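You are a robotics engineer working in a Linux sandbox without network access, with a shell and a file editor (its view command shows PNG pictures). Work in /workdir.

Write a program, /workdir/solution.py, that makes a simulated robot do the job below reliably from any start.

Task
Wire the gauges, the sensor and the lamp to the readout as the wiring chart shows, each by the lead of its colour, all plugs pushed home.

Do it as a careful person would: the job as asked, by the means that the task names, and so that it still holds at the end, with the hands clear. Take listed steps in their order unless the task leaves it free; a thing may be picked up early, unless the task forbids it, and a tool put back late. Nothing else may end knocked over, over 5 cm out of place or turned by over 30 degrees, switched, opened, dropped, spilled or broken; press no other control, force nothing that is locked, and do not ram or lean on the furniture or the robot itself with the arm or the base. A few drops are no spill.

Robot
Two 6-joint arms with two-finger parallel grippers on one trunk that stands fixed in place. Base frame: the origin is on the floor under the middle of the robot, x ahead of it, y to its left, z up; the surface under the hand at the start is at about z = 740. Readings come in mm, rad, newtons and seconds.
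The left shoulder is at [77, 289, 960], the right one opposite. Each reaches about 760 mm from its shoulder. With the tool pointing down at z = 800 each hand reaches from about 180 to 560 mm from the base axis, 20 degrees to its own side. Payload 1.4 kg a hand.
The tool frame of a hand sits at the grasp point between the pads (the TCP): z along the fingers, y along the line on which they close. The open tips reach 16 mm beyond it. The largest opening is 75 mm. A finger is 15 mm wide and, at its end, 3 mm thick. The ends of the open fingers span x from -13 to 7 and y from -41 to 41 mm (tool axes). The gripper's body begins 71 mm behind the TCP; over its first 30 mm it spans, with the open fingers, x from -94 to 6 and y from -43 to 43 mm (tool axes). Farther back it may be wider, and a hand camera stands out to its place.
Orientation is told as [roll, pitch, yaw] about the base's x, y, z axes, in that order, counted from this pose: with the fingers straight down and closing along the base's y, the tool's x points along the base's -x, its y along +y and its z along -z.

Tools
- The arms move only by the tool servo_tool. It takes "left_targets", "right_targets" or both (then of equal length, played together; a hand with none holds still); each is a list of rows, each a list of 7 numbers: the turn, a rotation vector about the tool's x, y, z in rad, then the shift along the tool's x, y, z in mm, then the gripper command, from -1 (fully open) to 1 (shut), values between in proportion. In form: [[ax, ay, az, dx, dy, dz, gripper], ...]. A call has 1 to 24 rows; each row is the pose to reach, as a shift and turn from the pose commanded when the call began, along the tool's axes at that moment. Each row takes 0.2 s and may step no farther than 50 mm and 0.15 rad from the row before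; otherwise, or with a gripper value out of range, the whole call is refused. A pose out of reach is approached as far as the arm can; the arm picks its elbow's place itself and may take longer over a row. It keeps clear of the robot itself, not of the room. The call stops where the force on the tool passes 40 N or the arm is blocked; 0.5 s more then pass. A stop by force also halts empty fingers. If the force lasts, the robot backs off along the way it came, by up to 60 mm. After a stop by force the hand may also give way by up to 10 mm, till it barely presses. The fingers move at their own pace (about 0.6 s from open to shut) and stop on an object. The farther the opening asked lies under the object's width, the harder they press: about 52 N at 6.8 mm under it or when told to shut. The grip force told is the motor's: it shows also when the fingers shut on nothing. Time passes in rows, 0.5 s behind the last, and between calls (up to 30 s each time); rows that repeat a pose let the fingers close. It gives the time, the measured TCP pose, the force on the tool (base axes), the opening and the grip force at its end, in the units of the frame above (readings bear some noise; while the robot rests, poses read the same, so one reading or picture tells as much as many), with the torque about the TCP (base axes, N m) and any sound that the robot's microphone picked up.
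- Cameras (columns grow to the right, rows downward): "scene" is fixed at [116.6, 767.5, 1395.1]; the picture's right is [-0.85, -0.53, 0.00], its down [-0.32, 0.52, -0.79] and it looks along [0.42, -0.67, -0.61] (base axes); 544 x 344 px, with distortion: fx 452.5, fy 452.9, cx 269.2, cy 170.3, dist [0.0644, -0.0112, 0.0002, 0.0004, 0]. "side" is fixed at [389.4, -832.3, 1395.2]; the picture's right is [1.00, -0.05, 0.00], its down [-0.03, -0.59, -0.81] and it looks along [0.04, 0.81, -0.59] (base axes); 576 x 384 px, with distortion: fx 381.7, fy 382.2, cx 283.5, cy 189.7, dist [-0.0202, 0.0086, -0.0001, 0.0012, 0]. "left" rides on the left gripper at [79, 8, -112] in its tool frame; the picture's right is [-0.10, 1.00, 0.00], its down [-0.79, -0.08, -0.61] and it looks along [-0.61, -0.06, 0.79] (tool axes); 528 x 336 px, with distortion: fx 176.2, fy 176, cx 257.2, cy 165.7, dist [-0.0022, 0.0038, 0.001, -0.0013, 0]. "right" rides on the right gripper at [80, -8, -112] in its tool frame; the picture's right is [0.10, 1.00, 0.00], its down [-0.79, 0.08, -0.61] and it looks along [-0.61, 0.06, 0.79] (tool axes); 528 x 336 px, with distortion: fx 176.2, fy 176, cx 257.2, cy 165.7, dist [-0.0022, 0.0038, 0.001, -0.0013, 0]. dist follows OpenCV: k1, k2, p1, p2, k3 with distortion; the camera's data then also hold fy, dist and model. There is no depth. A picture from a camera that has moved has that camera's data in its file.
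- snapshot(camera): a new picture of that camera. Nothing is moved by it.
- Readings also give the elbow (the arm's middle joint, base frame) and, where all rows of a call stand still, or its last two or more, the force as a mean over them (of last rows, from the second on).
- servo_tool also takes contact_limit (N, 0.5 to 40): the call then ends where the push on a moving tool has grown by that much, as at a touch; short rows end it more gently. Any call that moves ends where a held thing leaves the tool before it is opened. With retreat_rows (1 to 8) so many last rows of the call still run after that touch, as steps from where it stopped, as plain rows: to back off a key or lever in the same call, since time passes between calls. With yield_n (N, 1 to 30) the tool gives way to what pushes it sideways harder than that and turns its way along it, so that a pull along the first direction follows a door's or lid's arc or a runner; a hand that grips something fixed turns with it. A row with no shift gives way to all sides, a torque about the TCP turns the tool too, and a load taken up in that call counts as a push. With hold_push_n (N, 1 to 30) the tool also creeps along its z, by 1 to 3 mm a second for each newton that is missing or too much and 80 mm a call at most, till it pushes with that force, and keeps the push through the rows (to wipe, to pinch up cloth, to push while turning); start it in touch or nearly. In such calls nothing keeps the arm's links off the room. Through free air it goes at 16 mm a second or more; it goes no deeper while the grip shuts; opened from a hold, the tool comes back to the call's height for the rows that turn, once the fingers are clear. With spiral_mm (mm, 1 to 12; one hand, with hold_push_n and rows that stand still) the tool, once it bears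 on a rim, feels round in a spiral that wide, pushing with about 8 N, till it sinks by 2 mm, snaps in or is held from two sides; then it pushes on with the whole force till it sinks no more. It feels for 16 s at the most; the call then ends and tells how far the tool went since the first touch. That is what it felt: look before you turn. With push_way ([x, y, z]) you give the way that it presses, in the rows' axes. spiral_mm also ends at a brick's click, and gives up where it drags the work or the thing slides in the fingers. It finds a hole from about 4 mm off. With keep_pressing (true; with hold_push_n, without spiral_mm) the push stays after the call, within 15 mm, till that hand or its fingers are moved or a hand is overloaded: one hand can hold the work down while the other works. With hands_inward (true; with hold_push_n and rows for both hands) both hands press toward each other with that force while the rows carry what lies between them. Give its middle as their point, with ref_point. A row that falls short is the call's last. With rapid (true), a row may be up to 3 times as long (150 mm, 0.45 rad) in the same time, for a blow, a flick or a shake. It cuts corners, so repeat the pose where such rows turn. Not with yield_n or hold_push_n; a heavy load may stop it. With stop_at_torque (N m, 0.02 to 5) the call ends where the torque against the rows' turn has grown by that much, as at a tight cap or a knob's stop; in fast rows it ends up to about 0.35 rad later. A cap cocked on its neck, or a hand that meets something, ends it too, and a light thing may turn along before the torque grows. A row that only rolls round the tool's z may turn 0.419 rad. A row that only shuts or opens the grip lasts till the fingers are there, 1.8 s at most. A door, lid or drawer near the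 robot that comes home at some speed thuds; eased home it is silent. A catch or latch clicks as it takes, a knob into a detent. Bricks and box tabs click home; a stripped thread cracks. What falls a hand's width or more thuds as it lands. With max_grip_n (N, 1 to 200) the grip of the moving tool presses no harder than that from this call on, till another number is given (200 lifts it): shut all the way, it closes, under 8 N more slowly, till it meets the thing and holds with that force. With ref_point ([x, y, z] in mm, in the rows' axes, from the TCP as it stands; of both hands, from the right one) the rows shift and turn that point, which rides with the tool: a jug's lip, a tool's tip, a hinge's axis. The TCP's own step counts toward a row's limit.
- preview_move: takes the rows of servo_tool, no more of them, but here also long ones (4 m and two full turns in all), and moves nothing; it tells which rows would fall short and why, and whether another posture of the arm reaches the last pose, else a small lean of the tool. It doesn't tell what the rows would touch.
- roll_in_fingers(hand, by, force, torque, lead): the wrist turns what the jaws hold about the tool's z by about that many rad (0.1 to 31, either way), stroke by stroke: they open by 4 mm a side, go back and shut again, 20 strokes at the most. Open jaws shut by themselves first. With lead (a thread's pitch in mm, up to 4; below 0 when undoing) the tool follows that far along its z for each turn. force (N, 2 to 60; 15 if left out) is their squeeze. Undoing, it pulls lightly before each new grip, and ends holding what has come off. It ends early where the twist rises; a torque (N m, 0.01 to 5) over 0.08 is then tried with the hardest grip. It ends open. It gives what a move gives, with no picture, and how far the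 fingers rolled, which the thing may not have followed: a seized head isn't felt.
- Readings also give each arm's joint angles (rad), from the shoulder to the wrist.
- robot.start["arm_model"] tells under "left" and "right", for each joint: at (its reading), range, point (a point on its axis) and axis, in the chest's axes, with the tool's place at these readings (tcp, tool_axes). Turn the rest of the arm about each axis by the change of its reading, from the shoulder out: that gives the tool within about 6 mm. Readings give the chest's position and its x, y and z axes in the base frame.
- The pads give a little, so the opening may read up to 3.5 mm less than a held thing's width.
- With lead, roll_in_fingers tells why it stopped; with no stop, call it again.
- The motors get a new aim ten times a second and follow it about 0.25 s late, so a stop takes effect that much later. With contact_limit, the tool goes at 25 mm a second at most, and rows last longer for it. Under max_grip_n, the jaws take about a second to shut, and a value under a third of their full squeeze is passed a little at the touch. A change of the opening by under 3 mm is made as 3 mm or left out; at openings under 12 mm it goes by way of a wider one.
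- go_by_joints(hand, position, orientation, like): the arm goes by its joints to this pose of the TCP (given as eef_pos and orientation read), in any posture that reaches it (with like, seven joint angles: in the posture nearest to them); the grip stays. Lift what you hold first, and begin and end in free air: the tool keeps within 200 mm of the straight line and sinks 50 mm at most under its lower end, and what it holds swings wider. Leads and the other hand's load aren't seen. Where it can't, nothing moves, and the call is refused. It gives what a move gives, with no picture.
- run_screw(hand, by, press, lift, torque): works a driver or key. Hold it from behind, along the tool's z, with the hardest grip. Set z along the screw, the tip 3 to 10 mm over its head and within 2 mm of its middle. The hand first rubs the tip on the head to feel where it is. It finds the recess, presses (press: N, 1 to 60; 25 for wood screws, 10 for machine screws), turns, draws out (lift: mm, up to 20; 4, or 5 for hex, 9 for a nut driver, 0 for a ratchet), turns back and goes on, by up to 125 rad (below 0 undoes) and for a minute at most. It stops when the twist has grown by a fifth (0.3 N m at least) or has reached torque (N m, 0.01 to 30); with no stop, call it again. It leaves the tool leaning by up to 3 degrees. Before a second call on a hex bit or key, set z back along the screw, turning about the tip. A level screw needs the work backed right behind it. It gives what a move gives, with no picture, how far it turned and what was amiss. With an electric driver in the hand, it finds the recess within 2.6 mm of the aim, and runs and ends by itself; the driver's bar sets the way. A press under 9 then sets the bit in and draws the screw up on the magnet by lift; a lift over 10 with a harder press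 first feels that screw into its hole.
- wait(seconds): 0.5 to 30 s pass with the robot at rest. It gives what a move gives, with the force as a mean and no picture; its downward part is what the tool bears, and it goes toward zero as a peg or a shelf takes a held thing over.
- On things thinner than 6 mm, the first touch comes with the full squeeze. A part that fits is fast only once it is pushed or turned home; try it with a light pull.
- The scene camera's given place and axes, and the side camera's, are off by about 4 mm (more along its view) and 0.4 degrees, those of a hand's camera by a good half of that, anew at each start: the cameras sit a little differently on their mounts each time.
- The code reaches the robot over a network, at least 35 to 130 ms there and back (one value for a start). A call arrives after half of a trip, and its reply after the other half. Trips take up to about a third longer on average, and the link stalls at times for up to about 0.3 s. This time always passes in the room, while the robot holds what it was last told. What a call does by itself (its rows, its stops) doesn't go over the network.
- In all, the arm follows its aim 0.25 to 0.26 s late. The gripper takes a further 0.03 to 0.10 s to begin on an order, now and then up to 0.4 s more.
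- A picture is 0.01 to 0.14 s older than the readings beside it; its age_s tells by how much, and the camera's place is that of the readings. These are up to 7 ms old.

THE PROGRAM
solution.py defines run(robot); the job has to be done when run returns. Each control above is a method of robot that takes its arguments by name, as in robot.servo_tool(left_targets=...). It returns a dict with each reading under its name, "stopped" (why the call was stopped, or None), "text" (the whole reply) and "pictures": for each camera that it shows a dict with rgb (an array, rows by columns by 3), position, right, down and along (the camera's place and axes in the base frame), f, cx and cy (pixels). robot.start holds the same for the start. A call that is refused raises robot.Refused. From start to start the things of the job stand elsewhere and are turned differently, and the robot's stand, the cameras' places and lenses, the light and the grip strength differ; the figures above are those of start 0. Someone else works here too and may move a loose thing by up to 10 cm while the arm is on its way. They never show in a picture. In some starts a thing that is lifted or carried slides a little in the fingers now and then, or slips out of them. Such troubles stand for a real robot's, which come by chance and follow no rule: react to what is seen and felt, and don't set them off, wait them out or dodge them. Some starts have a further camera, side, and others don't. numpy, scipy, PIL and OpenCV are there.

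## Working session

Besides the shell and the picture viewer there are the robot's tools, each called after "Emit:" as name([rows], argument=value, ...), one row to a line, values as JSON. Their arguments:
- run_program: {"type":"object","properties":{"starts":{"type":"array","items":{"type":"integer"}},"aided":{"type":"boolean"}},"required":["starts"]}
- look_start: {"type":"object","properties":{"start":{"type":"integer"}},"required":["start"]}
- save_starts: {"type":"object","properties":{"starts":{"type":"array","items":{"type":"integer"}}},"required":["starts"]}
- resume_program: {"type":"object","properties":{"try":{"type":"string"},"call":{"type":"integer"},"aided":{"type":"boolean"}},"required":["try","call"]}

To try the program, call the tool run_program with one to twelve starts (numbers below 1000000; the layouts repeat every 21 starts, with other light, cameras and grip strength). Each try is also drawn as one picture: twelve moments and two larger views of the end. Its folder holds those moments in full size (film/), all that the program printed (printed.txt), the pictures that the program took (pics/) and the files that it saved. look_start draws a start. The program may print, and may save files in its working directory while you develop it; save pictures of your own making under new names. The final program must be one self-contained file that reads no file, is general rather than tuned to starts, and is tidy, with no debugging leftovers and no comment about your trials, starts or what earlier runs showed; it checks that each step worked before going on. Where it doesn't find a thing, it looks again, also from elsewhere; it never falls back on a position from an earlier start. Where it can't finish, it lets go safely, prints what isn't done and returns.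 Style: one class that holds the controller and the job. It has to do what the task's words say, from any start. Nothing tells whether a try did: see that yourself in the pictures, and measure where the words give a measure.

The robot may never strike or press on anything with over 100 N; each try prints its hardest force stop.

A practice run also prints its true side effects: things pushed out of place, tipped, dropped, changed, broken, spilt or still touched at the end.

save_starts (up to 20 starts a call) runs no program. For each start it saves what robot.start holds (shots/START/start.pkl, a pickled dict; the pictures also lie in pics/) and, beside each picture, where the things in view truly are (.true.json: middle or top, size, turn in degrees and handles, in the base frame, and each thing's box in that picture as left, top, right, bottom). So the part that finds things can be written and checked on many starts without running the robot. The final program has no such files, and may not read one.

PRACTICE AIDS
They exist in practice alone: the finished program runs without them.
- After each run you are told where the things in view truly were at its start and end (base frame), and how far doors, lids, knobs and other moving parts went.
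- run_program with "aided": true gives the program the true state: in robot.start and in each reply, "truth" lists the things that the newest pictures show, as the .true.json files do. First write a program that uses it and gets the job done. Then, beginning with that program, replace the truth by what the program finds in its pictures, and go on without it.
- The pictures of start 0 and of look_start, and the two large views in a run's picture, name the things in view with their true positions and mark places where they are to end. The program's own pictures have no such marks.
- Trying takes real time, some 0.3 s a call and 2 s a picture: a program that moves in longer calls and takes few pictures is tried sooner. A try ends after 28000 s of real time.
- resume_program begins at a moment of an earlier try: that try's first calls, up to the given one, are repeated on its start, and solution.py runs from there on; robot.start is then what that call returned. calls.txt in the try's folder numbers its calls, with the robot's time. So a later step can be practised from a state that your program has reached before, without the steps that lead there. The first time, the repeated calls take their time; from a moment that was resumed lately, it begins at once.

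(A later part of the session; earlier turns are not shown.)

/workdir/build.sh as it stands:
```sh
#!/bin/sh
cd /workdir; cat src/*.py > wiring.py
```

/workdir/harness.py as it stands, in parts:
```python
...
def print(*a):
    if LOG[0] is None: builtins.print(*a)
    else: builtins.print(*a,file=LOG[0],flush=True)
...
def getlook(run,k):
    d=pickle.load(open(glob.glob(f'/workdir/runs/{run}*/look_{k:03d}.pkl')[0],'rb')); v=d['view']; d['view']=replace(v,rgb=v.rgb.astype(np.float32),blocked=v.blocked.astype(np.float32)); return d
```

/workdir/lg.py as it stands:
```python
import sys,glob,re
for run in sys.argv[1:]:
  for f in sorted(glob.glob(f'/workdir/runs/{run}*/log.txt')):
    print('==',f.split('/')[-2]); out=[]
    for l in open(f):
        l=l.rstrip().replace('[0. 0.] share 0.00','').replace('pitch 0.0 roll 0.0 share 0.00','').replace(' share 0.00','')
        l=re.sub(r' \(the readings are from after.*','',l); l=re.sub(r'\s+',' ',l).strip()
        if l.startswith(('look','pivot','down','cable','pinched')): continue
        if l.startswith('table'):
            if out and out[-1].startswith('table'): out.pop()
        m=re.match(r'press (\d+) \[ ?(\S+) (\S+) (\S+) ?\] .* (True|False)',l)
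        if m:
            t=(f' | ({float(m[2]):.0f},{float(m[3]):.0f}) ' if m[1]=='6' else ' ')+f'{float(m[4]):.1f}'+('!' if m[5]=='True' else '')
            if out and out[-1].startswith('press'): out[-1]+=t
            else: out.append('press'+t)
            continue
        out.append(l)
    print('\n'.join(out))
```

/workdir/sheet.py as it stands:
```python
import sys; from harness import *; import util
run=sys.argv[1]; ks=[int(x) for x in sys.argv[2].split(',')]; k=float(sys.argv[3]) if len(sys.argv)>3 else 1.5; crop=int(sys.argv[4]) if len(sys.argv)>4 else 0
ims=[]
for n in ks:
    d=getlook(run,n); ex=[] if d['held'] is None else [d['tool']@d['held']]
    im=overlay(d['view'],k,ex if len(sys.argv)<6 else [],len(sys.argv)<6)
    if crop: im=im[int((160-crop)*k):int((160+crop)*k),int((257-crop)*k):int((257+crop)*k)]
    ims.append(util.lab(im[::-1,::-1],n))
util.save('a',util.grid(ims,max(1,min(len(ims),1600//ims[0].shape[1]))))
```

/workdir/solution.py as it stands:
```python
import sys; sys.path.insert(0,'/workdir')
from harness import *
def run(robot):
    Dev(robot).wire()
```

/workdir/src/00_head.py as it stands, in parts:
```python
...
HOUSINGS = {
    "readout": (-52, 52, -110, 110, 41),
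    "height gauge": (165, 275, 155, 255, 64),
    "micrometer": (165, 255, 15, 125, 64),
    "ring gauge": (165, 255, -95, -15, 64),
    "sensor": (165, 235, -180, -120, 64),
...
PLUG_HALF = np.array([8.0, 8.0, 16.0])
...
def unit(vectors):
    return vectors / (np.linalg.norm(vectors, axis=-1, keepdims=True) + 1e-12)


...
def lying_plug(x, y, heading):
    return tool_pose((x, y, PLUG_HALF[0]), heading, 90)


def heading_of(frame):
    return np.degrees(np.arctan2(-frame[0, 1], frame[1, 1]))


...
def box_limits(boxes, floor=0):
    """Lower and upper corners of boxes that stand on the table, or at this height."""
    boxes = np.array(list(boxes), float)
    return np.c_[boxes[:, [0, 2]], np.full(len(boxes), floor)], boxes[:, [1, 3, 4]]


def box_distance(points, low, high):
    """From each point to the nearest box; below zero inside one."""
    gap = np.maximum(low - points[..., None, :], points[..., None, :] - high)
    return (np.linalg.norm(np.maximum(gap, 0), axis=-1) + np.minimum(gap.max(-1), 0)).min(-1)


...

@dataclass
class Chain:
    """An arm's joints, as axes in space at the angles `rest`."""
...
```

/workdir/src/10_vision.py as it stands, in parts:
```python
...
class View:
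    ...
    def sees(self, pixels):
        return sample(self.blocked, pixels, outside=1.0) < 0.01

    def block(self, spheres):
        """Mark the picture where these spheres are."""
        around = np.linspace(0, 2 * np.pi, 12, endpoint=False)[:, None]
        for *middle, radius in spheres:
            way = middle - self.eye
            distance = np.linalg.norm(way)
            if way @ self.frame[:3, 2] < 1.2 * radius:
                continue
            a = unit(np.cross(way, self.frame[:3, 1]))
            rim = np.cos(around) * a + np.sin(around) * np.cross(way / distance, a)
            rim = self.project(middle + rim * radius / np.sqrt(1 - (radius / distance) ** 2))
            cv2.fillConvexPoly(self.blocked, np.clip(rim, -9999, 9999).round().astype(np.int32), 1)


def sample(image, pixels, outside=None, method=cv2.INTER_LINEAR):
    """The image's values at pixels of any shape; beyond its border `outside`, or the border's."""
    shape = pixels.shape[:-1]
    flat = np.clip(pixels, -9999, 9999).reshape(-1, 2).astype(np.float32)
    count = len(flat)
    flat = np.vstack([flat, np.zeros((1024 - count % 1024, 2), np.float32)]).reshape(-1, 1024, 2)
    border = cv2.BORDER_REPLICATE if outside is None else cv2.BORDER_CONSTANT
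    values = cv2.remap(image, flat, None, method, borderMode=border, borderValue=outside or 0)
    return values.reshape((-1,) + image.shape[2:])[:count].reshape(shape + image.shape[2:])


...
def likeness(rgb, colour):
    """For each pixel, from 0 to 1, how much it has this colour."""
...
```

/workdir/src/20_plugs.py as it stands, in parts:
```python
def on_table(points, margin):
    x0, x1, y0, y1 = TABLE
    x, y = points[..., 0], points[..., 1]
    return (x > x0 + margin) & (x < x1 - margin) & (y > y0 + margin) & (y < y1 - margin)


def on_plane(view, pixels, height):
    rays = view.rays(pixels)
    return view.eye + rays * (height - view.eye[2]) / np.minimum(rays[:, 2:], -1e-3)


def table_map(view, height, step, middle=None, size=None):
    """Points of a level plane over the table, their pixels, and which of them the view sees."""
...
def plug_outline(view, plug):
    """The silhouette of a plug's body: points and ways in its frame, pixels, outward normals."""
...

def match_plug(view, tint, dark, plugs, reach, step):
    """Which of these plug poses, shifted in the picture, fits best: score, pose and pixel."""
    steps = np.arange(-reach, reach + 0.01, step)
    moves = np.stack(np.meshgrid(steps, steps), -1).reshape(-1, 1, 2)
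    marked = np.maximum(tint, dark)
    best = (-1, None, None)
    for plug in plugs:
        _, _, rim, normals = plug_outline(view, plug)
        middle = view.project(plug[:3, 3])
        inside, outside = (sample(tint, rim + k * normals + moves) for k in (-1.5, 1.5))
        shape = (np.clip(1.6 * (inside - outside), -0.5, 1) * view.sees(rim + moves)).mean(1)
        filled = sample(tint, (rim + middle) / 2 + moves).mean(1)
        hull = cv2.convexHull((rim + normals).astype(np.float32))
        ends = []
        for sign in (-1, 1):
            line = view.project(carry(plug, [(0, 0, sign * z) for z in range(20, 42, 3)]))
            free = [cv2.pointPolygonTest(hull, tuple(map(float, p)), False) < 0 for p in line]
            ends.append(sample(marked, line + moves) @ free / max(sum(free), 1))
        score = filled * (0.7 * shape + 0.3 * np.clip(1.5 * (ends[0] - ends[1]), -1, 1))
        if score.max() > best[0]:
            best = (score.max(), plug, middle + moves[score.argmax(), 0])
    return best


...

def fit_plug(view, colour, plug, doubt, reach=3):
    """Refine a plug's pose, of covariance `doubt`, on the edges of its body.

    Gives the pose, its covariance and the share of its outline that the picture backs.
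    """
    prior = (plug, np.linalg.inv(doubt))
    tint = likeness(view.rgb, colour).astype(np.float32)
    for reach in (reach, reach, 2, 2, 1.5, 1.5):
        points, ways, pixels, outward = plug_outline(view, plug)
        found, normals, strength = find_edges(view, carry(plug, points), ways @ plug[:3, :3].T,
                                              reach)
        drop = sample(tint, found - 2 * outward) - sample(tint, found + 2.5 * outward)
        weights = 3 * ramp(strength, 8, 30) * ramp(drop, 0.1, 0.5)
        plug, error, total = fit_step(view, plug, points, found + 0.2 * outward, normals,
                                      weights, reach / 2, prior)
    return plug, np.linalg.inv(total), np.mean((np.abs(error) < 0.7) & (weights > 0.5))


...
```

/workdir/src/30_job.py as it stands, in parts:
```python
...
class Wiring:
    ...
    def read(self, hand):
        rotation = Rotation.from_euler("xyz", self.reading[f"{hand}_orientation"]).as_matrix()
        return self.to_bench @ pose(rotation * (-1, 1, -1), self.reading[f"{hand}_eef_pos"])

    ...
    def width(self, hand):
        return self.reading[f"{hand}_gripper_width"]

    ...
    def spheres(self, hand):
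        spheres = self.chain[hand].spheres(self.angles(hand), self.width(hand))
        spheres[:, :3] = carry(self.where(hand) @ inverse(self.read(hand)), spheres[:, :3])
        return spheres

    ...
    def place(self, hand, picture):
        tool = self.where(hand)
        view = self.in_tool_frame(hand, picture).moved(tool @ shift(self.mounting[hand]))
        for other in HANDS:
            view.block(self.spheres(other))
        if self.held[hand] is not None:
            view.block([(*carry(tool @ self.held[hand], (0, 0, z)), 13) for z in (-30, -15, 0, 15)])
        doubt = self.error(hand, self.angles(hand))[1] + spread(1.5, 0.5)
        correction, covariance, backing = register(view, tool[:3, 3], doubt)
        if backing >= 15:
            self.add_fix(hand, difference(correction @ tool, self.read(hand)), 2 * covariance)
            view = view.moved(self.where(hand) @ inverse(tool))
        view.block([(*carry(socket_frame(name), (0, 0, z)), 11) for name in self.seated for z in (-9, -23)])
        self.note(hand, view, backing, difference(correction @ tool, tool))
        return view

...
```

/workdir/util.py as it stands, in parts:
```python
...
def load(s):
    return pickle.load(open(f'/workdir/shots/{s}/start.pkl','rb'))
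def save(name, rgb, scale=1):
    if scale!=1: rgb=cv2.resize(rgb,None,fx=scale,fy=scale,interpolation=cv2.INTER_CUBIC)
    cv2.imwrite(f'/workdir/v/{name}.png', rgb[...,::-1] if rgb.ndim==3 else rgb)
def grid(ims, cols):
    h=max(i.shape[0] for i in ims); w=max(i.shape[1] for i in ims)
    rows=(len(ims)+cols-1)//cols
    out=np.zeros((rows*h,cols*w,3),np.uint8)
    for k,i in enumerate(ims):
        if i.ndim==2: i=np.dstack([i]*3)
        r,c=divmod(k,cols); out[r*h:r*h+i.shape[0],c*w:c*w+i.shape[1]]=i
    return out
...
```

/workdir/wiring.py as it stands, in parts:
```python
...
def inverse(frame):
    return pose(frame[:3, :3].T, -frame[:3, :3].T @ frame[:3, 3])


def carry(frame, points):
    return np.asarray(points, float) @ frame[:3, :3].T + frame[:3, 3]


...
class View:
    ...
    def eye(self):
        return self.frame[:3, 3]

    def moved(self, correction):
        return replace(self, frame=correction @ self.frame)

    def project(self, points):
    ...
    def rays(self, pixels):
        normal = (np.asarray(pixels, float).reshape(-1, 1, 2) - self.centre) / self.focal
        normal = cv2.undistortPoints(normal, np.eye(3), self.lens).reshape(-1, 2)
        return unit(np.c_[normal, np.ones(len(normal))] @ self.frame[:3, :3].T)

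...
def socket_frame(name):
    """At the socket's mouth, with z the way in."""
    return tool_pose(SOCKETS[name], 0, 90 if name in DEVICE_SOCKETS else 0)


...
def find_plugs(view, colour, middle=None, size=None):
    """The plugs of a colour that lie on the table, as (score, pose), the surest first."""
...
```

```bash
cd /workdir; grep -n -B1 "not where" runs/025_start*/log.txt | grep look | sed -E 's/backing.*//' | awk '{print $1,$3,$4}' | tr '\n' ';'; echo; python lg.py 025_start2 | cut -c1-170 | head -150 | grep -v "^held\|^table" | head -110
```

```text
runs/025_start0/log.txt-423- 167 right;runs/025_start0/log.txt-504- 189 right;runs/025_start0/log.txt-511- 191 right;runs/025_start2/log.txt-599- 209 right;runs/025_start2/log.txt-657- 222 right;runs/025_start2/log.txt-679- 230 right;runs/025_start2/log.txt-712- 239 right;runs/025_start2/log.txt-718- 241 right;runs/025_start2/log.txt-725- 243 right;runs/025_start2/log.txt-732- 245 right;runs/025_start2/log.txt-738- 247 right;runs/025_start2/log.txt-759- 255 right;runs/025_start2/log.txt-765- 257 right;runs/025_start2/log.txt-807- 271 right;
== 025_start2
found 1.00 [204.76 366.66 8. ] heading -114.0
found 1.00 [131.21 396.62 8. ] heading -114.0
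option False pick (15, 0)
rest [140. 400. 8.] heading -62.9
found 1.00 [137.63 401.14 8. ] heading -66.0
found 1.00 [179.45 400.61 8. ] heading -78.0
option True pick (40, 0)
MARK micrometer_held call 33 t 50.4
press | (-1,9) 4.2
press | (-1,2) 6.8 10.8 13.4 14.6 19.0!
MARK micrometer_done call 65 t 82.3
found 1.00 [ 68.34 288.89 8. ] heading 45.0
option False pick (15, 0)
rest [100. 280. 8.] heading 24.9
found 1.00 [ 99.57 276.54 8. ] heading 39.0
option True pick (40, 0)
MARK 3_held call 94 t 119.0
MARK 3_up call 108 t 136.0
Trying again: the left hand finds no free way.
rest [100. 200. 24.67] heading -74.8 pitch -46.2 roll 0.0
found 0.99 [103.06 195.92 8. ] heading -60.0
option False pick (15, 0)
rest [ 20. 180. 8.] heading -53.1
found 0.99 [ 37.25 176.94 8. ] heading -42.0
option False pick (15, 0)
rest [100. 160. 8.] heading -34.0
found 0.97 [ 96.28 154.87 8. ] heading -45.0
option False pick (15, 0)
rest [ 20. 180. 8.] heading -68.1
found 0.97 [ 32.57 172.29 8. ] heading -45.0
option False pick (15, 0)
rest [ 80. 140. 8.] heading -82.4
found 0.95 [ 83.54 137.92 8. ] heading -81.0
option True pick (40, 0)
MARK 3_held call 193 t 252.2
MARK 3_up call 207 t 266.5
Trying again: the left hand finds no free way.
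rest [ 20. 180. 24.28] heading -83.1 pitch -45.2 roll 0.0
found 1.00 [ 45.97 169.5 8. ] heading -48.0
option False pick (15, 0)
rest [ 80. 140. 8.] heading -97.4
found 0.98 [ 83.71 130.9 8. ] heading -87.0
option True pick (40, 0)
MARK 3_held call 241 t 317.2
MARK 3_up call 255 t 332.4
Trying again: the left hand finds no free way.
rest [ 20. 180. 23.4] heading -83.1 pitch -42.8 roll 0.0
found 1.00 [ 47.25 167.68 8. ] heading -51.0
option False pick (15, 0)
rest [ 80. 140. 8.] heading -97.4
found 1.00 [ 6.66 -322.8 8. ] heading 99.0
found 1.00 [ 84.66 -308.8 8. ] heading 99.0
option False pick (-15, 0)
rest [ 20. -320. 8.] heading 50.2
found 1.00 [ 84.72 -308.85 8. ] heading 99.0
found 1.00 [ 20.53 -316.21 8. ] heading 84.0
option False pick (15, 0)
rest [ 20. -320. 8.] heading 65.2
found 1.00 [ 82.26 -307.02 8. ] heading 81.0
found 1.00 [ 17.48 -319.24 8. ] heading 69.0
option True pick (40, 0)
MARK ring gauge_held call 325 t 435.0
press | (0,8) 4.3
press | (-2,-2) 10.1 12.1 13.7 16.8 19.6!
MARK ring gauge_done call 360 t 468.7
found 0.97 [ 71.69 -292.18 8. ] heading -57.0
option True pick (40, 0)
MARK 1_held call 372 t 485.8
MARK 1_up call 387 t 504.2
press | (-1,9) 4.5
press | (-3,-0) 2.5 | (0,0) 8.9 10.9 12.0 12.8 13.3 15.4 16.2 17.8!
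MARK 1_done call 429 t 544.3
found 1.00 [-30.33 202.38 8. ] heading -87.0
found 1.00 [ 56.51 213. 8. ] heading -87.0
option True pick (40, 0)
MARK height gauge_held call 443 t 567.9
press | (-1,9) 5.7
press | (-1,0) 2.0 | (3,-0) 2.4 | (-5,-1) 2.2 | (1,3) 2.4 | (-2,-2) 2.5 | (-2,3) 7.7 10.8 13.0 14.6 15.9 19.8!
MARK height gauge_done call 518 t 633.9
found 0.65 [-23.16 142.9 8. ] heading 78.0
option False pick (-15, 0)
STOP 529 stopped in row 1 (left hand): the force on the tool passed its limit at 40 N
rest [ -0. 240. 8.] heading 12.7
found 0.96 [-20.38 137.14 8. ] heading 108.0
option False pick (30, 180)
rest [-20. 220. 8.] heading -127.0
found 1.00 [-37.92 193.84 8. ] heading -105.0
option True pick (40, 0)
MARK 2_held call 564 t 706.9
```

```bash
cd /workdir; python sheet.py 025_start2 209,222,239,241,243,245,247,255,271 2 130 x
```

```text
(no output)
```

View /workdir/v/a.png

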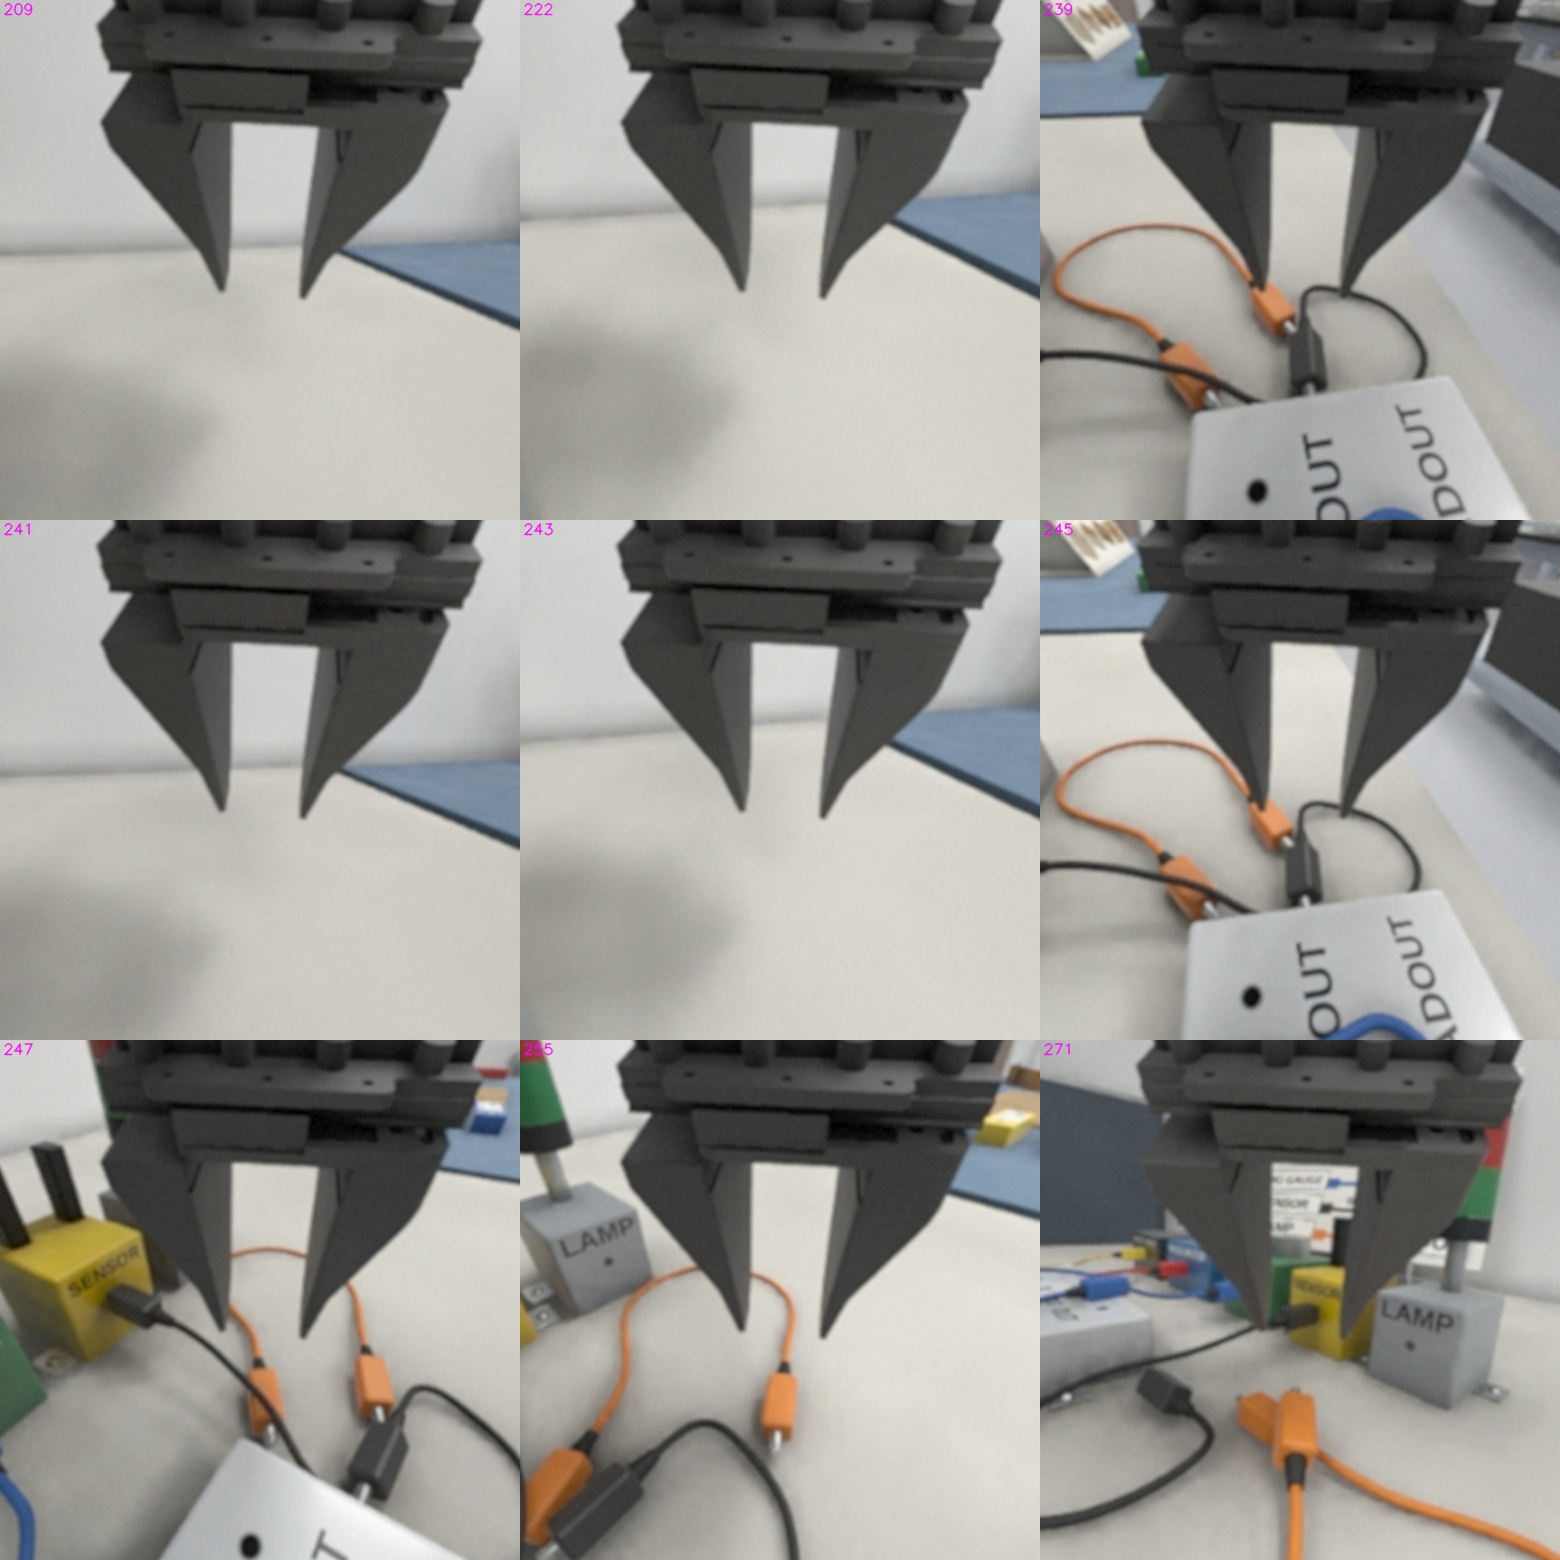

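```bash
cd /workdir; cat > t30.py <<'E'
import sys; from harness import *
for run in sys.argv[1:]:
    print(run); last={}
    fs=sorted(glob.glob(f'runs/{run}*/look_*.pkl'))
    for f in fs:
        d=pickle.load(open(f,'rb'))
        for name,c in d['seated'].items():
            fr=socket_frame(name)
            T=[t for t in d['truth'] if t[0].startswith(c)]
            if not T: continue
            t=min(T,key=lambda t:np.linalg.norm(t[1]-carry(fr,(0,0,-16))))
            p=carry(inverse(fr),t[1])+(0,0,16-(PIN_LENGTH[c]-12)/2)
            if np.linalg.norm(p)>60: continue
            key=(tuple(np.round(p)),)
            if name not in last or np.abs(last[name]-p).max()>1.2:
                print(' ',f[-7:-4],d['hand'],name,c,p.round(1),'tilt',t[3]); last[name]=p
E
python t30.py 025_start0 025_start2; grep -n "MARK" runs/025_start2/log.txt | tr '\n' ';'; grep -c . runs/025_start2/calls.txt; ls runs/025_start2 | grep -v look_ | tr '\n' ' '
```

```text
025_start0
  044 left micrometer red [-1.  0.  0.] tilt 88
  106 right ring gauge blue [0. 0. 0.] tilt 89
  126 right 1 blue [-1.  1. -4.] tilt 3
  148 left height gauge yellow [ 0.  0. -1.] tilt 90
  180 right sensor black [-1.  0. -1.] tilt 88
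  207 right sensor black [ 1.  2. -1.] tilt 92
  220 right sensor black [ 4.  0. -1.] tilt 101
  221 right sensor black [-1.  1. -2.] tilt 89
  238 right lamp orange [-1.  0. -1.] tilt 89
  244 right lamp orange [ 1.  0. -1.] tilt 92
  271 right OUT orange [-3.  1. -1.] tilt 7
025_start2
  017 left micrometer red [ 0. -2.  3.] tilt 90
  105 right ring gauge blue [ 0. -2.  3.] tilt 90
  117 right 1 blue [-3. -1. -2.] tilt 2
  127 left height gauge yellow [ 0. -1.  3.] tilt 90
  134 left micrometer red [0. 0. 3.] tilt 89
  206 right sensor black [ 1. -2.  3.] tilt 91
  280 right lamp orange [ 2. -2.  2.] tilt 94
31:MARK micrometer_held call 33 t 50.4;46:MARK micrometer_done call 65 t 82.3;73:MARK 3_held call 94 t 119.0;85:MARK 3_up call 108 t 136.0;157:MARK 3_held call 193 t 252.2;169:MARK 3_up call 207 t 266.5;199:MARK 3_held call 241 t 317.2;211:MARK 3_up call 255 t 332.4;272:MARK ring gauge_held call 325 t 435.0;287:MARK ring gauge_done call 360 t 468.7;300:MARK 1_held call 372 t 485.8;312:MARK 1_up call 387 t 504.2;331:MARK 1_done call 429 t 544.3;345:MARK height gauge_held call 443 t 567.9;366:MARK height gauge_done call 518 t 633.9;408:MARK 2_held call 564 t 706.9;420:MARK 2_up call 578 t 722.0;450:MARK 2_held call 612 t 771.7;462:MARK 2_up call 626 t 786.5;492:MARK 2_held call 660 t 835.6;504:MARK 2_up call 674 t 850.6;534:MARK 2_held call 708 t 899.2;546:MARK 2_up call 722 t 914.0;579:MARK sensor_held call 760 t 973.3;594:MARK sensor_done call 793 t 1007.3;615:MARK TRIG_held call 810 t 1033.7;627:MARK TRIG_up call 824 t 1050.4;695:MARK TRIG_held call 991 t 1219.0;822:MARK lamp_held call 1121 t 1446.3;837:MARK lamp_done call 1153 t 1476.2;1184
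calls.txt film film.png log.txt pics printed.txt solution.py start.pkl state_1_done.pkl state_1_held.pkl state_1_up.pkl state_2_held.pkl state_2_up.pkl state_3_held.pkl state_3_up.pkl state_TRIG_held.pkl state_TRIG_up.pkl state_height gauge_done.pkl state_height gauge_held.pkl state_lamp_done.pkl state_lamp_held.pkl state_micrometer_done.pkl state_micrometer_held.pkl state_ring gauge_done.pkl state_ring gauge_held.pkl state_sensor_done.pkl state_sensor_held.pkl 
```

```bash
cd /workdir; grep -l spiral runs/*/calls.txt runs/*/solution.py *.py 2>/dev/null | head; for r in $(grep -l spiral runs/*/calls.txt); do echo $r; grep -c spiral $r; done; python lg.py 025_start0 025_start2 | grep "^press\|MARK.*done\|short" | cut -c1-330
```

```text
press | (-0,10) 17.3
held short 15.3 true-est [ 0.9 -0.2 0.4] tilt 87 est 89 [ 7.73 0. -3.55] alpha -49.5
press | (1,0) 2.1 | (3,1) 2.8 | (-3,3) 6.5 9.1 10.0 10.9 11.6 12.5 13.0
press 6.7 | (3,3) 2.3 | (-4,-1) 2.7 | (-3,3) 8.4 9.5 9.9 10.7 11.7 12.2 12.8 14.2 14.3
press 6.3 | (1,-2) 2.4 | (6,0) 2.4 | (-7,-0) 2.5 | (4,2) 2.4 | (-4,-2) 2.7 | (-4,4) 2.9 | (6,-2) 2.3 | (-2,6) 2.6 | (1,-5) 2.6
press | (-0,9) 5.7
held short 3.7 true-est [ 0.8 -1.2 1.1] tilt 89 est 90 [ 0.24 0. 10.87] alpha -52.0
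press | (0,1) 2.0 | (3,1) 2.6 | (-2,3) 5.7 7.8 12.4 16.5 18.9!
MARK micrometer_done call 299 t 313.1
press | (0,8) 4.6
held short 2.6 true-est [ 0.6 -0.5 -0.2] tilt 88 est 89 [-0.86 0. 11.66] alpha -51.7
press | (-2,-3) 7.6 11.0 12.4 13.7 14.8 15.8 17.4 18.3 19.1
press 11.2 | (2,-1) 3.2 | (-1,-3) 6.4 10.5 13.5 15.4 20.0!
MARK ring gauge_done call 483 t 614.5
press | (-0,8) 0.8
held short -1.1 true-est [-1.4 -0.9 0.9] tilt 1 est 1 [ 7.17 0. 12.6 ] alpha -11.3
press | (-2,-0) 10.4 12.1 12.9 14.1 16.2 18.5 20.5!
MARK 1_done call 566 t 721.0
press | (-0,10) 3.2
held short 1.2 true-est [ 0.5 -0.7 -0. ] tilt 88 est 89 [-2.19 0. 13.35] alpha -52.2
press | (-1,3) 10.5 11.7 12.8 13.3 14.7 18.6!
MARK height gauge_done call 648 t 827.1
press | (-1,8) 5.3
held short 3.3 true-est [-0.6 0.5 1.7] tilt 82 est 90 [-0.27 0. 12.12] alpha -58.5
press | (-2,-1) 2.6 | (3,-1) 2.2 | (-4,-3) 4.8 5.9 6.8 7.5 9.2 10.2 11.4 12.2 6.1 | (0,3) 1.6 | (-3,-2) 4.5 6.3 7.7 8.9 10.1 11.2 13.6 16.4!
MARK sensor_done call 814 t 1041.8
press | (1,8) 2.5
held short 0.5 true-est [-1.2 -0.1 1.4] tilt 8 est 0 [ 7.75 0. 11.37] alpha 0.7
press | (-1,0) 2.3 | (1,-0) 1.5 | (-2,-0) 2.4 | (1,1) 2.1 | (-4,-3) 2.1 | (-1,1) 2.5 | (-1,-2) 1.9 | (6,-0) 4.2 5.0 5.8 6.8 7.6 8.0 | (-5,-2) 1.9 | (3,2) 2.1 | (-5,-3) 1.8 | (-4,1) 2.5 | (3,-2) 2.1 | (-0,4) 2.1 | (-0,-5) 2.2
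press | (-0,9) 0.8
held short -1.1 true-est [ 1. -0.7 2. ] tilt 8 est 0 [10.84 0. 11.39] alpha -28.7
press | (-1,-0) 2.5 | (3,-0) 2.1 | (-3,-0) 2.4 | (0,3) 1.7 | (-3,-2) 2.1 | (-3,3) 2.4 | (-0,-2) 2.4 | (5,0) 2.4 | (-6,1) 5.0 6.2 7.5 8.0 9.0 10.3 10.8 11.8 13.1 15.7 | (3,4) 4.1 5.3 6.0 6.5 6.9 | (-6,-2) 4.4 5.0 5.7 6.6 6.9 | (-7,0) 6.8 7.9 8.3 9.4 9.9 10.4 10.9 12.3 14.4 17.0 | (3,-2) 6.1 7.2 8.0 8.7 9.1 9.8 10.4 11.7 15.8
press 10.5 | (-3,4) 15.8 16.5 17.1 17.4 17.9 18.4 19.5 20.6 22.2 25.6 | (-4,-5) 15.0 15.8 16.7 17.1 17.6 18.4 19.4 20.4 21.8 24.7
press | (-0,9) 2.9
held short 0.9 true-est [ 1.3 -1. -1. ] tilt 88 est 90 [-3.2 0. 14.23] alpha -51.0
press | (-2,-2) 5.9 7.1 8.5 10.1 14.4!
MARK lamp_done call 1337 t 1604.0
press | (0,9) 3.0
held short 0.9 true-est [-0.7 0.2 0.7] tilt 2 est 0 [3.33 0. 9.23] alpha -8.4
press | (-1,-0) 5.7 6.4 7.0 7.5 8.2 8.8 9.3 | (3,-0) 1.6 | (-2,-1) 4.9 6.5 7.2 7.9 8.5 9.0 9.6 10.8 12.3 14.5 | (-0,3) 1.9 | (-4,-3) 1.6 | (-3,3) 1.9 | (0,-3) 1.9 | (4,-0) 1.8 | (-8,0) 2.1 | (4,3) 1.0 | (-5,-4) 1.9 | (-6,3) 1.5 | (4,-2) 2.2 | (-1,5) 1.8 | (-1,-6) 1.9
press | (-1,9) 1.8
held short -0.2 true-est [-1.1 0.1 0.8] tilt 0 est 0 [ 1.96 0. 12.75] alpha -8.3
press | (-1,-1) 4.0 | (2,-1) 2.2 | (-2,-1) 4.6 6.9 8.1 8.8 10.5 11.5 12.5 13.3 14.1 16.7 | (-1,1) 6.2 7.7 9.2 10.8 11.6 12.7 13.5 14.3 16.3 18.7 | (-2,-1) 4.5 6.2 8.1 8.9 10.5 11.5 12.0 13.1 14.3 16.3 | (-1,0) 6.7 8.1 9.1 9.8 11.1 13.2!
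MARK OUT_done call 1677 t 1943.5
press | (-1,9) 4.2
held short 2.2 true-est [ 0.3 -2.6 4.5] tilt 90 est 90 [-1.51 0. 13.99] alpha -50.4
press | (-1,2) 6.8 10.8 13.4 14.6 19.0!
MARK micrometer_done call 65 t 82.3
press | (0,8) 4.3
held short 2.3 true-est [ 0.6 -1.6 2.6] tilt 89 est 90 [-0.42 0. 13.64] alpha -50.3
press | (-2,-2) 10.1 12.1 13.7 16.8 19.6!
MARK ring gauge_done call 360 t 468.7
press | (-1,9) 4.5
held short 2.5 true-est [-2.6 -1.7 -0.5] tilt 2 est 0 [2.5 0. 3.29] alpha -1.7
press | (-3,-0) 2.5 | (0,0) 8.9 10.9 12.0 12.8 13.3 15.4 16.2 17.8!
MARK 1_done call 429 t 544.3
press | (-1,9) 5.7
held short 3.7 true-est [ 2.3 -0.9 2.8] tilt 89 est 90 [ 1.13 0. 11.82] alpha -51.4
press | (-1,0) 2.0 | (3,-0) 2.4 | (-5,-1) 2.2 | (1,3) 2.4 | (-2,-2) 2.5 | (-2,3) 7.7 10.8 13.0 14.6 15.9 19.8!
MARK height gauge_done call 518 t 633.9
press | (0,8) 5.0
held short 3.0 true-est [ 1.3 -2.9 2.8] tilt 91 est 90 [ 0.45 0. 12.68] alpha -48.6
press | (-1,-1) 5.4 7.2 8.3 9.7 14.0!
MARK sensor_done call 793 t 1007.3
press | (-0,11) -3.3
held short -5.3 true-est [-2.3 -1.1 -5.8] tilt 1 est 0 [ 3.12 0. 14. ] alpha -12.6
press | (-3,0) 1.3 | (1,0) 1.5 | (-4,1) 1.5 | (-0,2) 2.0 | (-3,-3) 1.4 | (-2,3) 1.2 | (-0,-4) 1.4 | (5,1) 1.5 | (-8,-0) 1.7 | (5,4) 1.5 | (-5,-3) 1.7 | (-5,2) 1.6 | (2,-2) 1.1 | (-1,7) 1.7 | (-2,-5) 1.5
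press | (1,9) 7.3
held short 5.3 true-est [ 3.4 -1.5 4.6] tilt 94 est 90 [ 0.52 0. 10.35] alpha -45.1
press | (-2,1) 4.9 6.2 7.6 9.1 13.2!
MARK lamp_done call 1153 t 1476.2
```

```bash
cd /workdir; cat > t31.py <<'E'
# detections of plugs in looks: crops with the direction drawn
import sys; from harness import *; import util
ims=[]
for arg in sys.argv[1:]:
    run,ks=arg.split(':')
    for k in ks.split(','):
        d=getlook(run,int(k)); v=d['view']
        for c in PIN_LENGTH:
            for sc,p in find_plugs(v,c):
                u=v.project(p[:3,3]); K=3; R=32
                im=cv2.getRectSubPix((255*(v.rgb/255)**.75).astype(np.uint8),(2*R,2*R),tuple(map(float,u)))
                im=cv2.resize(im,None,fx=K,fy=K,interpolation=cv2.INTER_CUBIC)
                q=(v.project(carry(p,(0,0,34)))-u+R)*K
                cv2.circle(im,tuple(int(x) for x in q),3,(0,255,0),-1)
                T=[np.linalg.norm(t[1][:2]-p[:2,3]) for t in d['truth'] if t[0].startswith(c)]
                ims.append(util.lab(im[::-1,::-1],f'{k}{c[:3]} {sc:.2f} {min(T) if T else -1:.0f}'))
util.save('a',util.grid(ims,8)); print(len(ims))
E
python t31.py 025_start2:238,246,254,255,256,208,240
```

```text
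36
```

View /workdir/v/a.png

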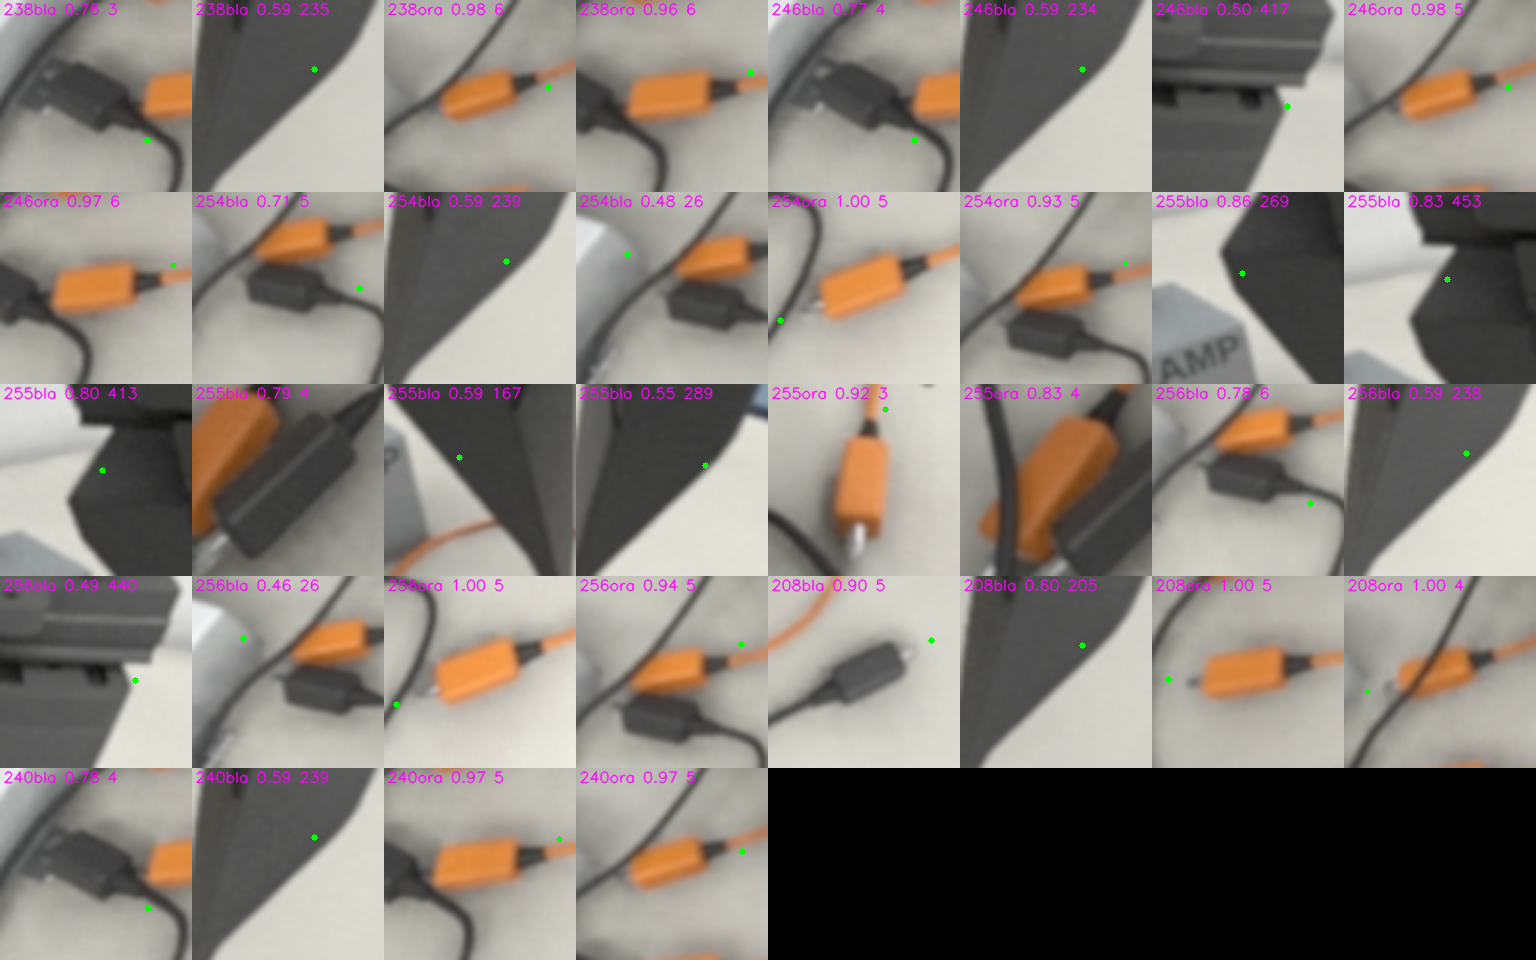

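```bash
cd /workdir; cat > t32.py <<'E'
import sys; from harness import *; import util
ims=[]
for run,k in (('025_start2',255),('025_start2',254),('025_start2',1),('025_start0',20)):
    d=getlook(run,k); v=d['view']; K=2
    if len(sys.argv)>1:
        v.blocked[:]=0; v.cover(carry(d['tool'],hand_hulls(d['width'])))
    im=cv2.resize((255*(v.rgb/255)**.6).astype(np.uint8),None,fx=K,fy=K,interpolation=cv2.INTER_CUBIC)
    cs,_=cv2.findContours(cv2.resize(v.blocked.astype(np.uint8),None,fx=K,fy=K,interpolation=0),cv2.RETR_LIST,cv2.CHAIN_APPROX_NONE)
    cv2.drawContours(im,cs,-1,(0,255,0),1); ims.append(util.lab(im[::-1,::-1][:480,130:930],f"{k} {d['width']}"))
util.save('a',util.grid(ims,2))
E
python t32.py
```

```text
(no output)
```

View /workdir/v/a.png

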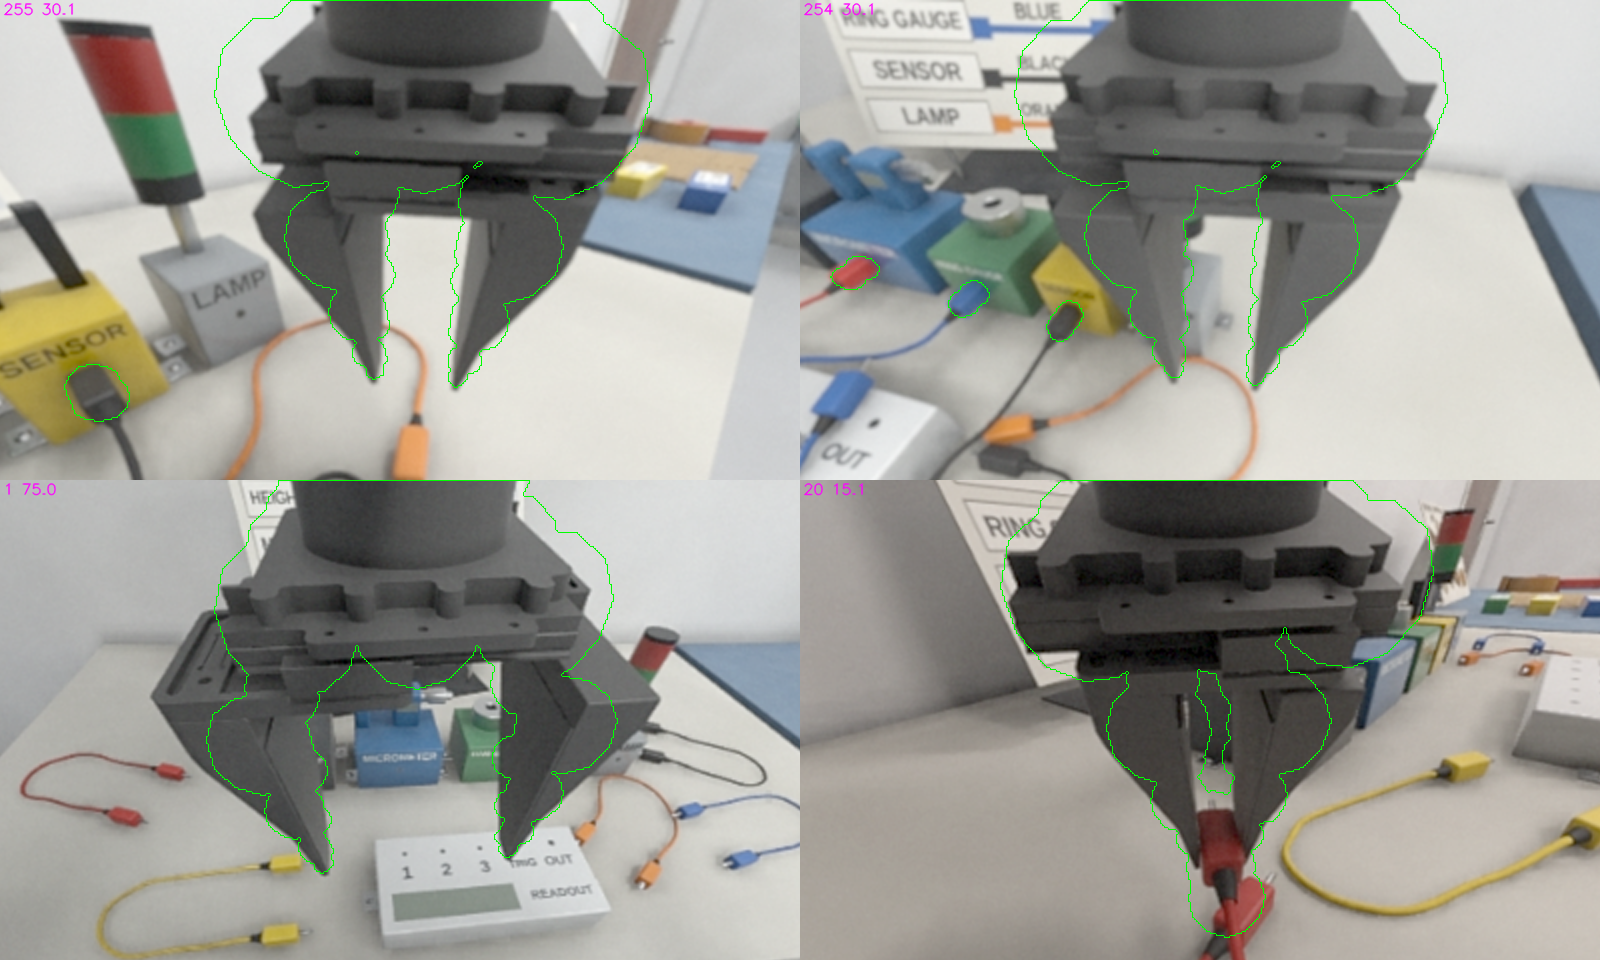

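```bash
cd /workdir; cp -r src src_025; python - <<'E'
from harness import *
for run,k,pts in (('025_start2',255,[(255,213),(600,197),(325,203),(520,207)]),('025_start2',1,[(152,697-480),(658,700-480),(190,615-480),(283,700-480)])):
    d=getlook(run,k); v=d['view'].moved(inverse(d['tool']))
    for x,y in pts:
        r=v.rays([((1055-130-x)/2,(671-y)/2)])[0]
        print(d['width'],[(v.eye+r*(X-v.eye[0])/r[0]).round(0) for X in (4,-5)])
E
```

```text
30.1 [array([  4.,  40., -58.]), array([ -5.,  46., -52.])]
30.1 [array([  4., -39., -67.]), array([ -5., -43., -62.])]
30.1 [array([  4.,  22., -62.]), array([ -5.,  25., -56.])]
30.1 [array([  4., -23., -64.]), array([ -5., -25., -58.])]
75.0 [array([  4.,  62., -67.]), array([ -5.,  68., -62.])]
75.0 [array([  4., -64., -58.]), array([ -5., -72., -52.])]
75.0 [array([  4.,  46., -84.]), array([ -5.,  50., -81.])]
75.0 [array([  4.,  33., -65.]), array([ -5.,  36., -59.])]
```

```bash
cd /workdir; python - <<'E'
import re
p='src/10_vision.py'; s=open(p).read()
old=s[s.index("    def block(self, spheres):"):s.index("def sample(image")]
new='''    def cover(self, points):
        """Mark the picture where the hull of these points is."""
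        pixels = np.clip(self.project(points), -9999, 9999).round().astype(np.int32)
        cv2.fillConvexPoly(self.blocked, cv2.convexHull(pixels), 1)

    def block(self, spheres):
        """Mark the picture where these spheres are."""
        around = np.linspace(0, 2 * np.pi, 12, endpoint=False)[:, None]
        for *middle, radius in spheres:
            way = middle - self.eye
            distance = np.linalg.norm(way)
            if way @ self.frame[:3, 2] >= 1.2 * radius:
                a = unit(np.cross(way, self.frame[:3, 1]))
                rim = np.cos(around) * a + np.sin(around) * np.cross(way / distance, a)
                self.cover(middle + rim * radius / np.sqrt(1 - (radius / distance) ** 2))


'''
s=s.replace(old,new); open(p,'w').write(s)
p='src/00_head.py'; s=open(p).read()
s=s.replace('''@dataclass
class Chain:''','''def hand_hulls(opening):
    """The corners of the two fingers and of their rail, in the tool frame."""
    finger = np.array([(7, 0, 16), (7, 4, 16), (-7, 0, 16), (-7, 4, 16), (6, 0, -62), (6, 28, -55),
                       (6, 28, -86), (-90, 0, -58), (-90, 22, -58)]) + (0, opening / 2, 0)
    return finger, finger * (1, -1, 1), np.array(list(product((6, -90), (46, -46), (-57, -100))))


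@dataclass
class Chain:''')
open(p,'w').write(s)
p='src/30_job.py'; s=open(p).read()
s=s.replace('''            view.block(self.spheres(other))
''','''            view.block(self.spheres(other))
        for corners in hand_hulls(self.width(hand)):
            view.cover(carry(tool, corners))
''')
open(p,'w').write(s)

p='src/20_plugs.py'; s=open(p).read()
old=s[s.index("def match_plug("):s.index("def fit_plug(")]
new='''def match_plug(view, tint, plugs, reach, step):
    """Which of these plug poses, shifted in the picture, fits best: score, pose and pixel."""
    steps = np.arange(-reach, reach + 0.01, step)
    moves = np.stack(np.meshgrid(steps, steps), -1).reshape(-1, 1, 2)
    best = (-1, None, None)
    for plug in plugs:
        _, _, rim, normals = plug_outline(view, plug)
        middle = view.project(plug[:3, 3])
        inside, outside = (sample(tint, rim + k * normals + moves) for k in (-1.5, 1.5))
        shape = (np.clip(1.6 * (inside - outside), -0.5, 1) * view.sees(rim + moves)).mean(1)
        score = shape * sample(tint, (rim + middle) / 2 + moves).mean(1)
        if score.max() > best[0]:
            best = (score.max(), plug, middle + moves[score.argmax(), 0])
    return best


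def tail_evidence(view, tint, dark, plug):
    """How plainly a dark sleeve and a cable leave the rear of this plug, from 0 to 1."""
    _, _, rim, normals = plug_outline(view, plug)
    hull = cv2.convexHull((rim + 1.5 * normals).astype(np.float32))

    def shown(image, points):
        pixels = view.project(carry(plug, points))
        free = view.sees(pixels) & [cv2.pointPolygonTest(hull, tuple(map(float, p)), False) < 0
                                    for p in pixels]
        return (sample(image, pixels) @ free + 0.3) / (free.sum() + 1)

    sleeve = shown(dark, [(0, y, z) for y in (-2, 0, 2) for z in (-19, -21.5, -24)])
    steps = np.arange(3, 34, 3.0)
    cable = max(shown(tint, np.c_[droop * steps, (slant + bend * steps) * steps, -28 - steps])
                for droop, slant, bend in product((0, 0.15), np.linspace(-0.4, 0.4, 9), (-0.012, 0, 0.012)))
    return 0.4 * sleeve + 0.6 * cable


def find_plugs(view, colour, middle=None, size=None):
    """The plugs of a colour that lie on the table, as (score, pose), the surest first."""
    tint, dark = (likeness(view.rgb, c).astype(np.float32) for c in (colour, "black"))
    grid, pixels, seen = table_map(view, PLUG_HALF[0], 2.0, middle, size)
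    bulk = cv2.blur(sample(tint, pixels) * seen, (7, 7))
    peaks = np.argwhere((bulk > 0.55) & (bulk == cv2.dilate(bulk, np.ones((9, 9)))))
    plugs, tried = [], []
    for row, column in sorted(peaks, key=lambda peak: -bulk[tuple(peak)]):
        place = grid[row, column]
        if len(tried) > 40 or any(np.linalg.norm(place - other) < 12 for other in tried):
            continue
        tried.append(place)
        scale = view.focal[0] / ((place - view.eye) @ view.frame[:3, 2])
        heading = 0
        for turns, reach, step in ((range(0, 180, 15), 14, 2), (range(-9, 10, 3), 3, 0.75)):
            guesses = [lying_plug(*place[:2], heading + angle) for angle in turns]
            score, plug, pixel = match_plug(view, tint, guesses, reach * scale, step * scale)
            place, heading = on_plane(view, pixel, PLUG_HALF[0])[0], heading_of(plug)
            if score < 0.3:
                break
        if score > 0.4 and box_distance(place, *box_limits(HOUSINGS.values())) > 5 and on_table(place, 4):
            ends = [lying_plug(*place[:2], heading + angle) for angle in (0, 180)]
            tails = [tail_evidence(view, tint, dark, plug) for plug in ends]
            plugs.append((0.6 * score + 0.4 * max(tails), ends[np.argmax(tails)]))
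    plugs.sort(key=lambda found: -found[0])
    return [(score, plug) for k, (score, plug) in enumerate(plugs) if score > 0.5
            and all(np.linalg.norm(plug[:2, 3] - other[:2, 3]) > 17 for _, other in plugs[:k])]


'''
s=s.replace(old,new); open(p,'w').write(s)
p='harness.py'; s=open(p).read()
s=s.replace("blocked=v.blocked.astype(np.float32)); return d","blocked=v.blocked.astype(np.float32))\n    for c in hand_hulls(d['width']): d['view'].cover(carry(d['tool'],c))\n    return d")
open(p,'w').write(s)
E
sh build.sh; python t31.py 025_start2:238,246,254,255,256,208,240,239,247,271,270,279,283
```

```text
36
```

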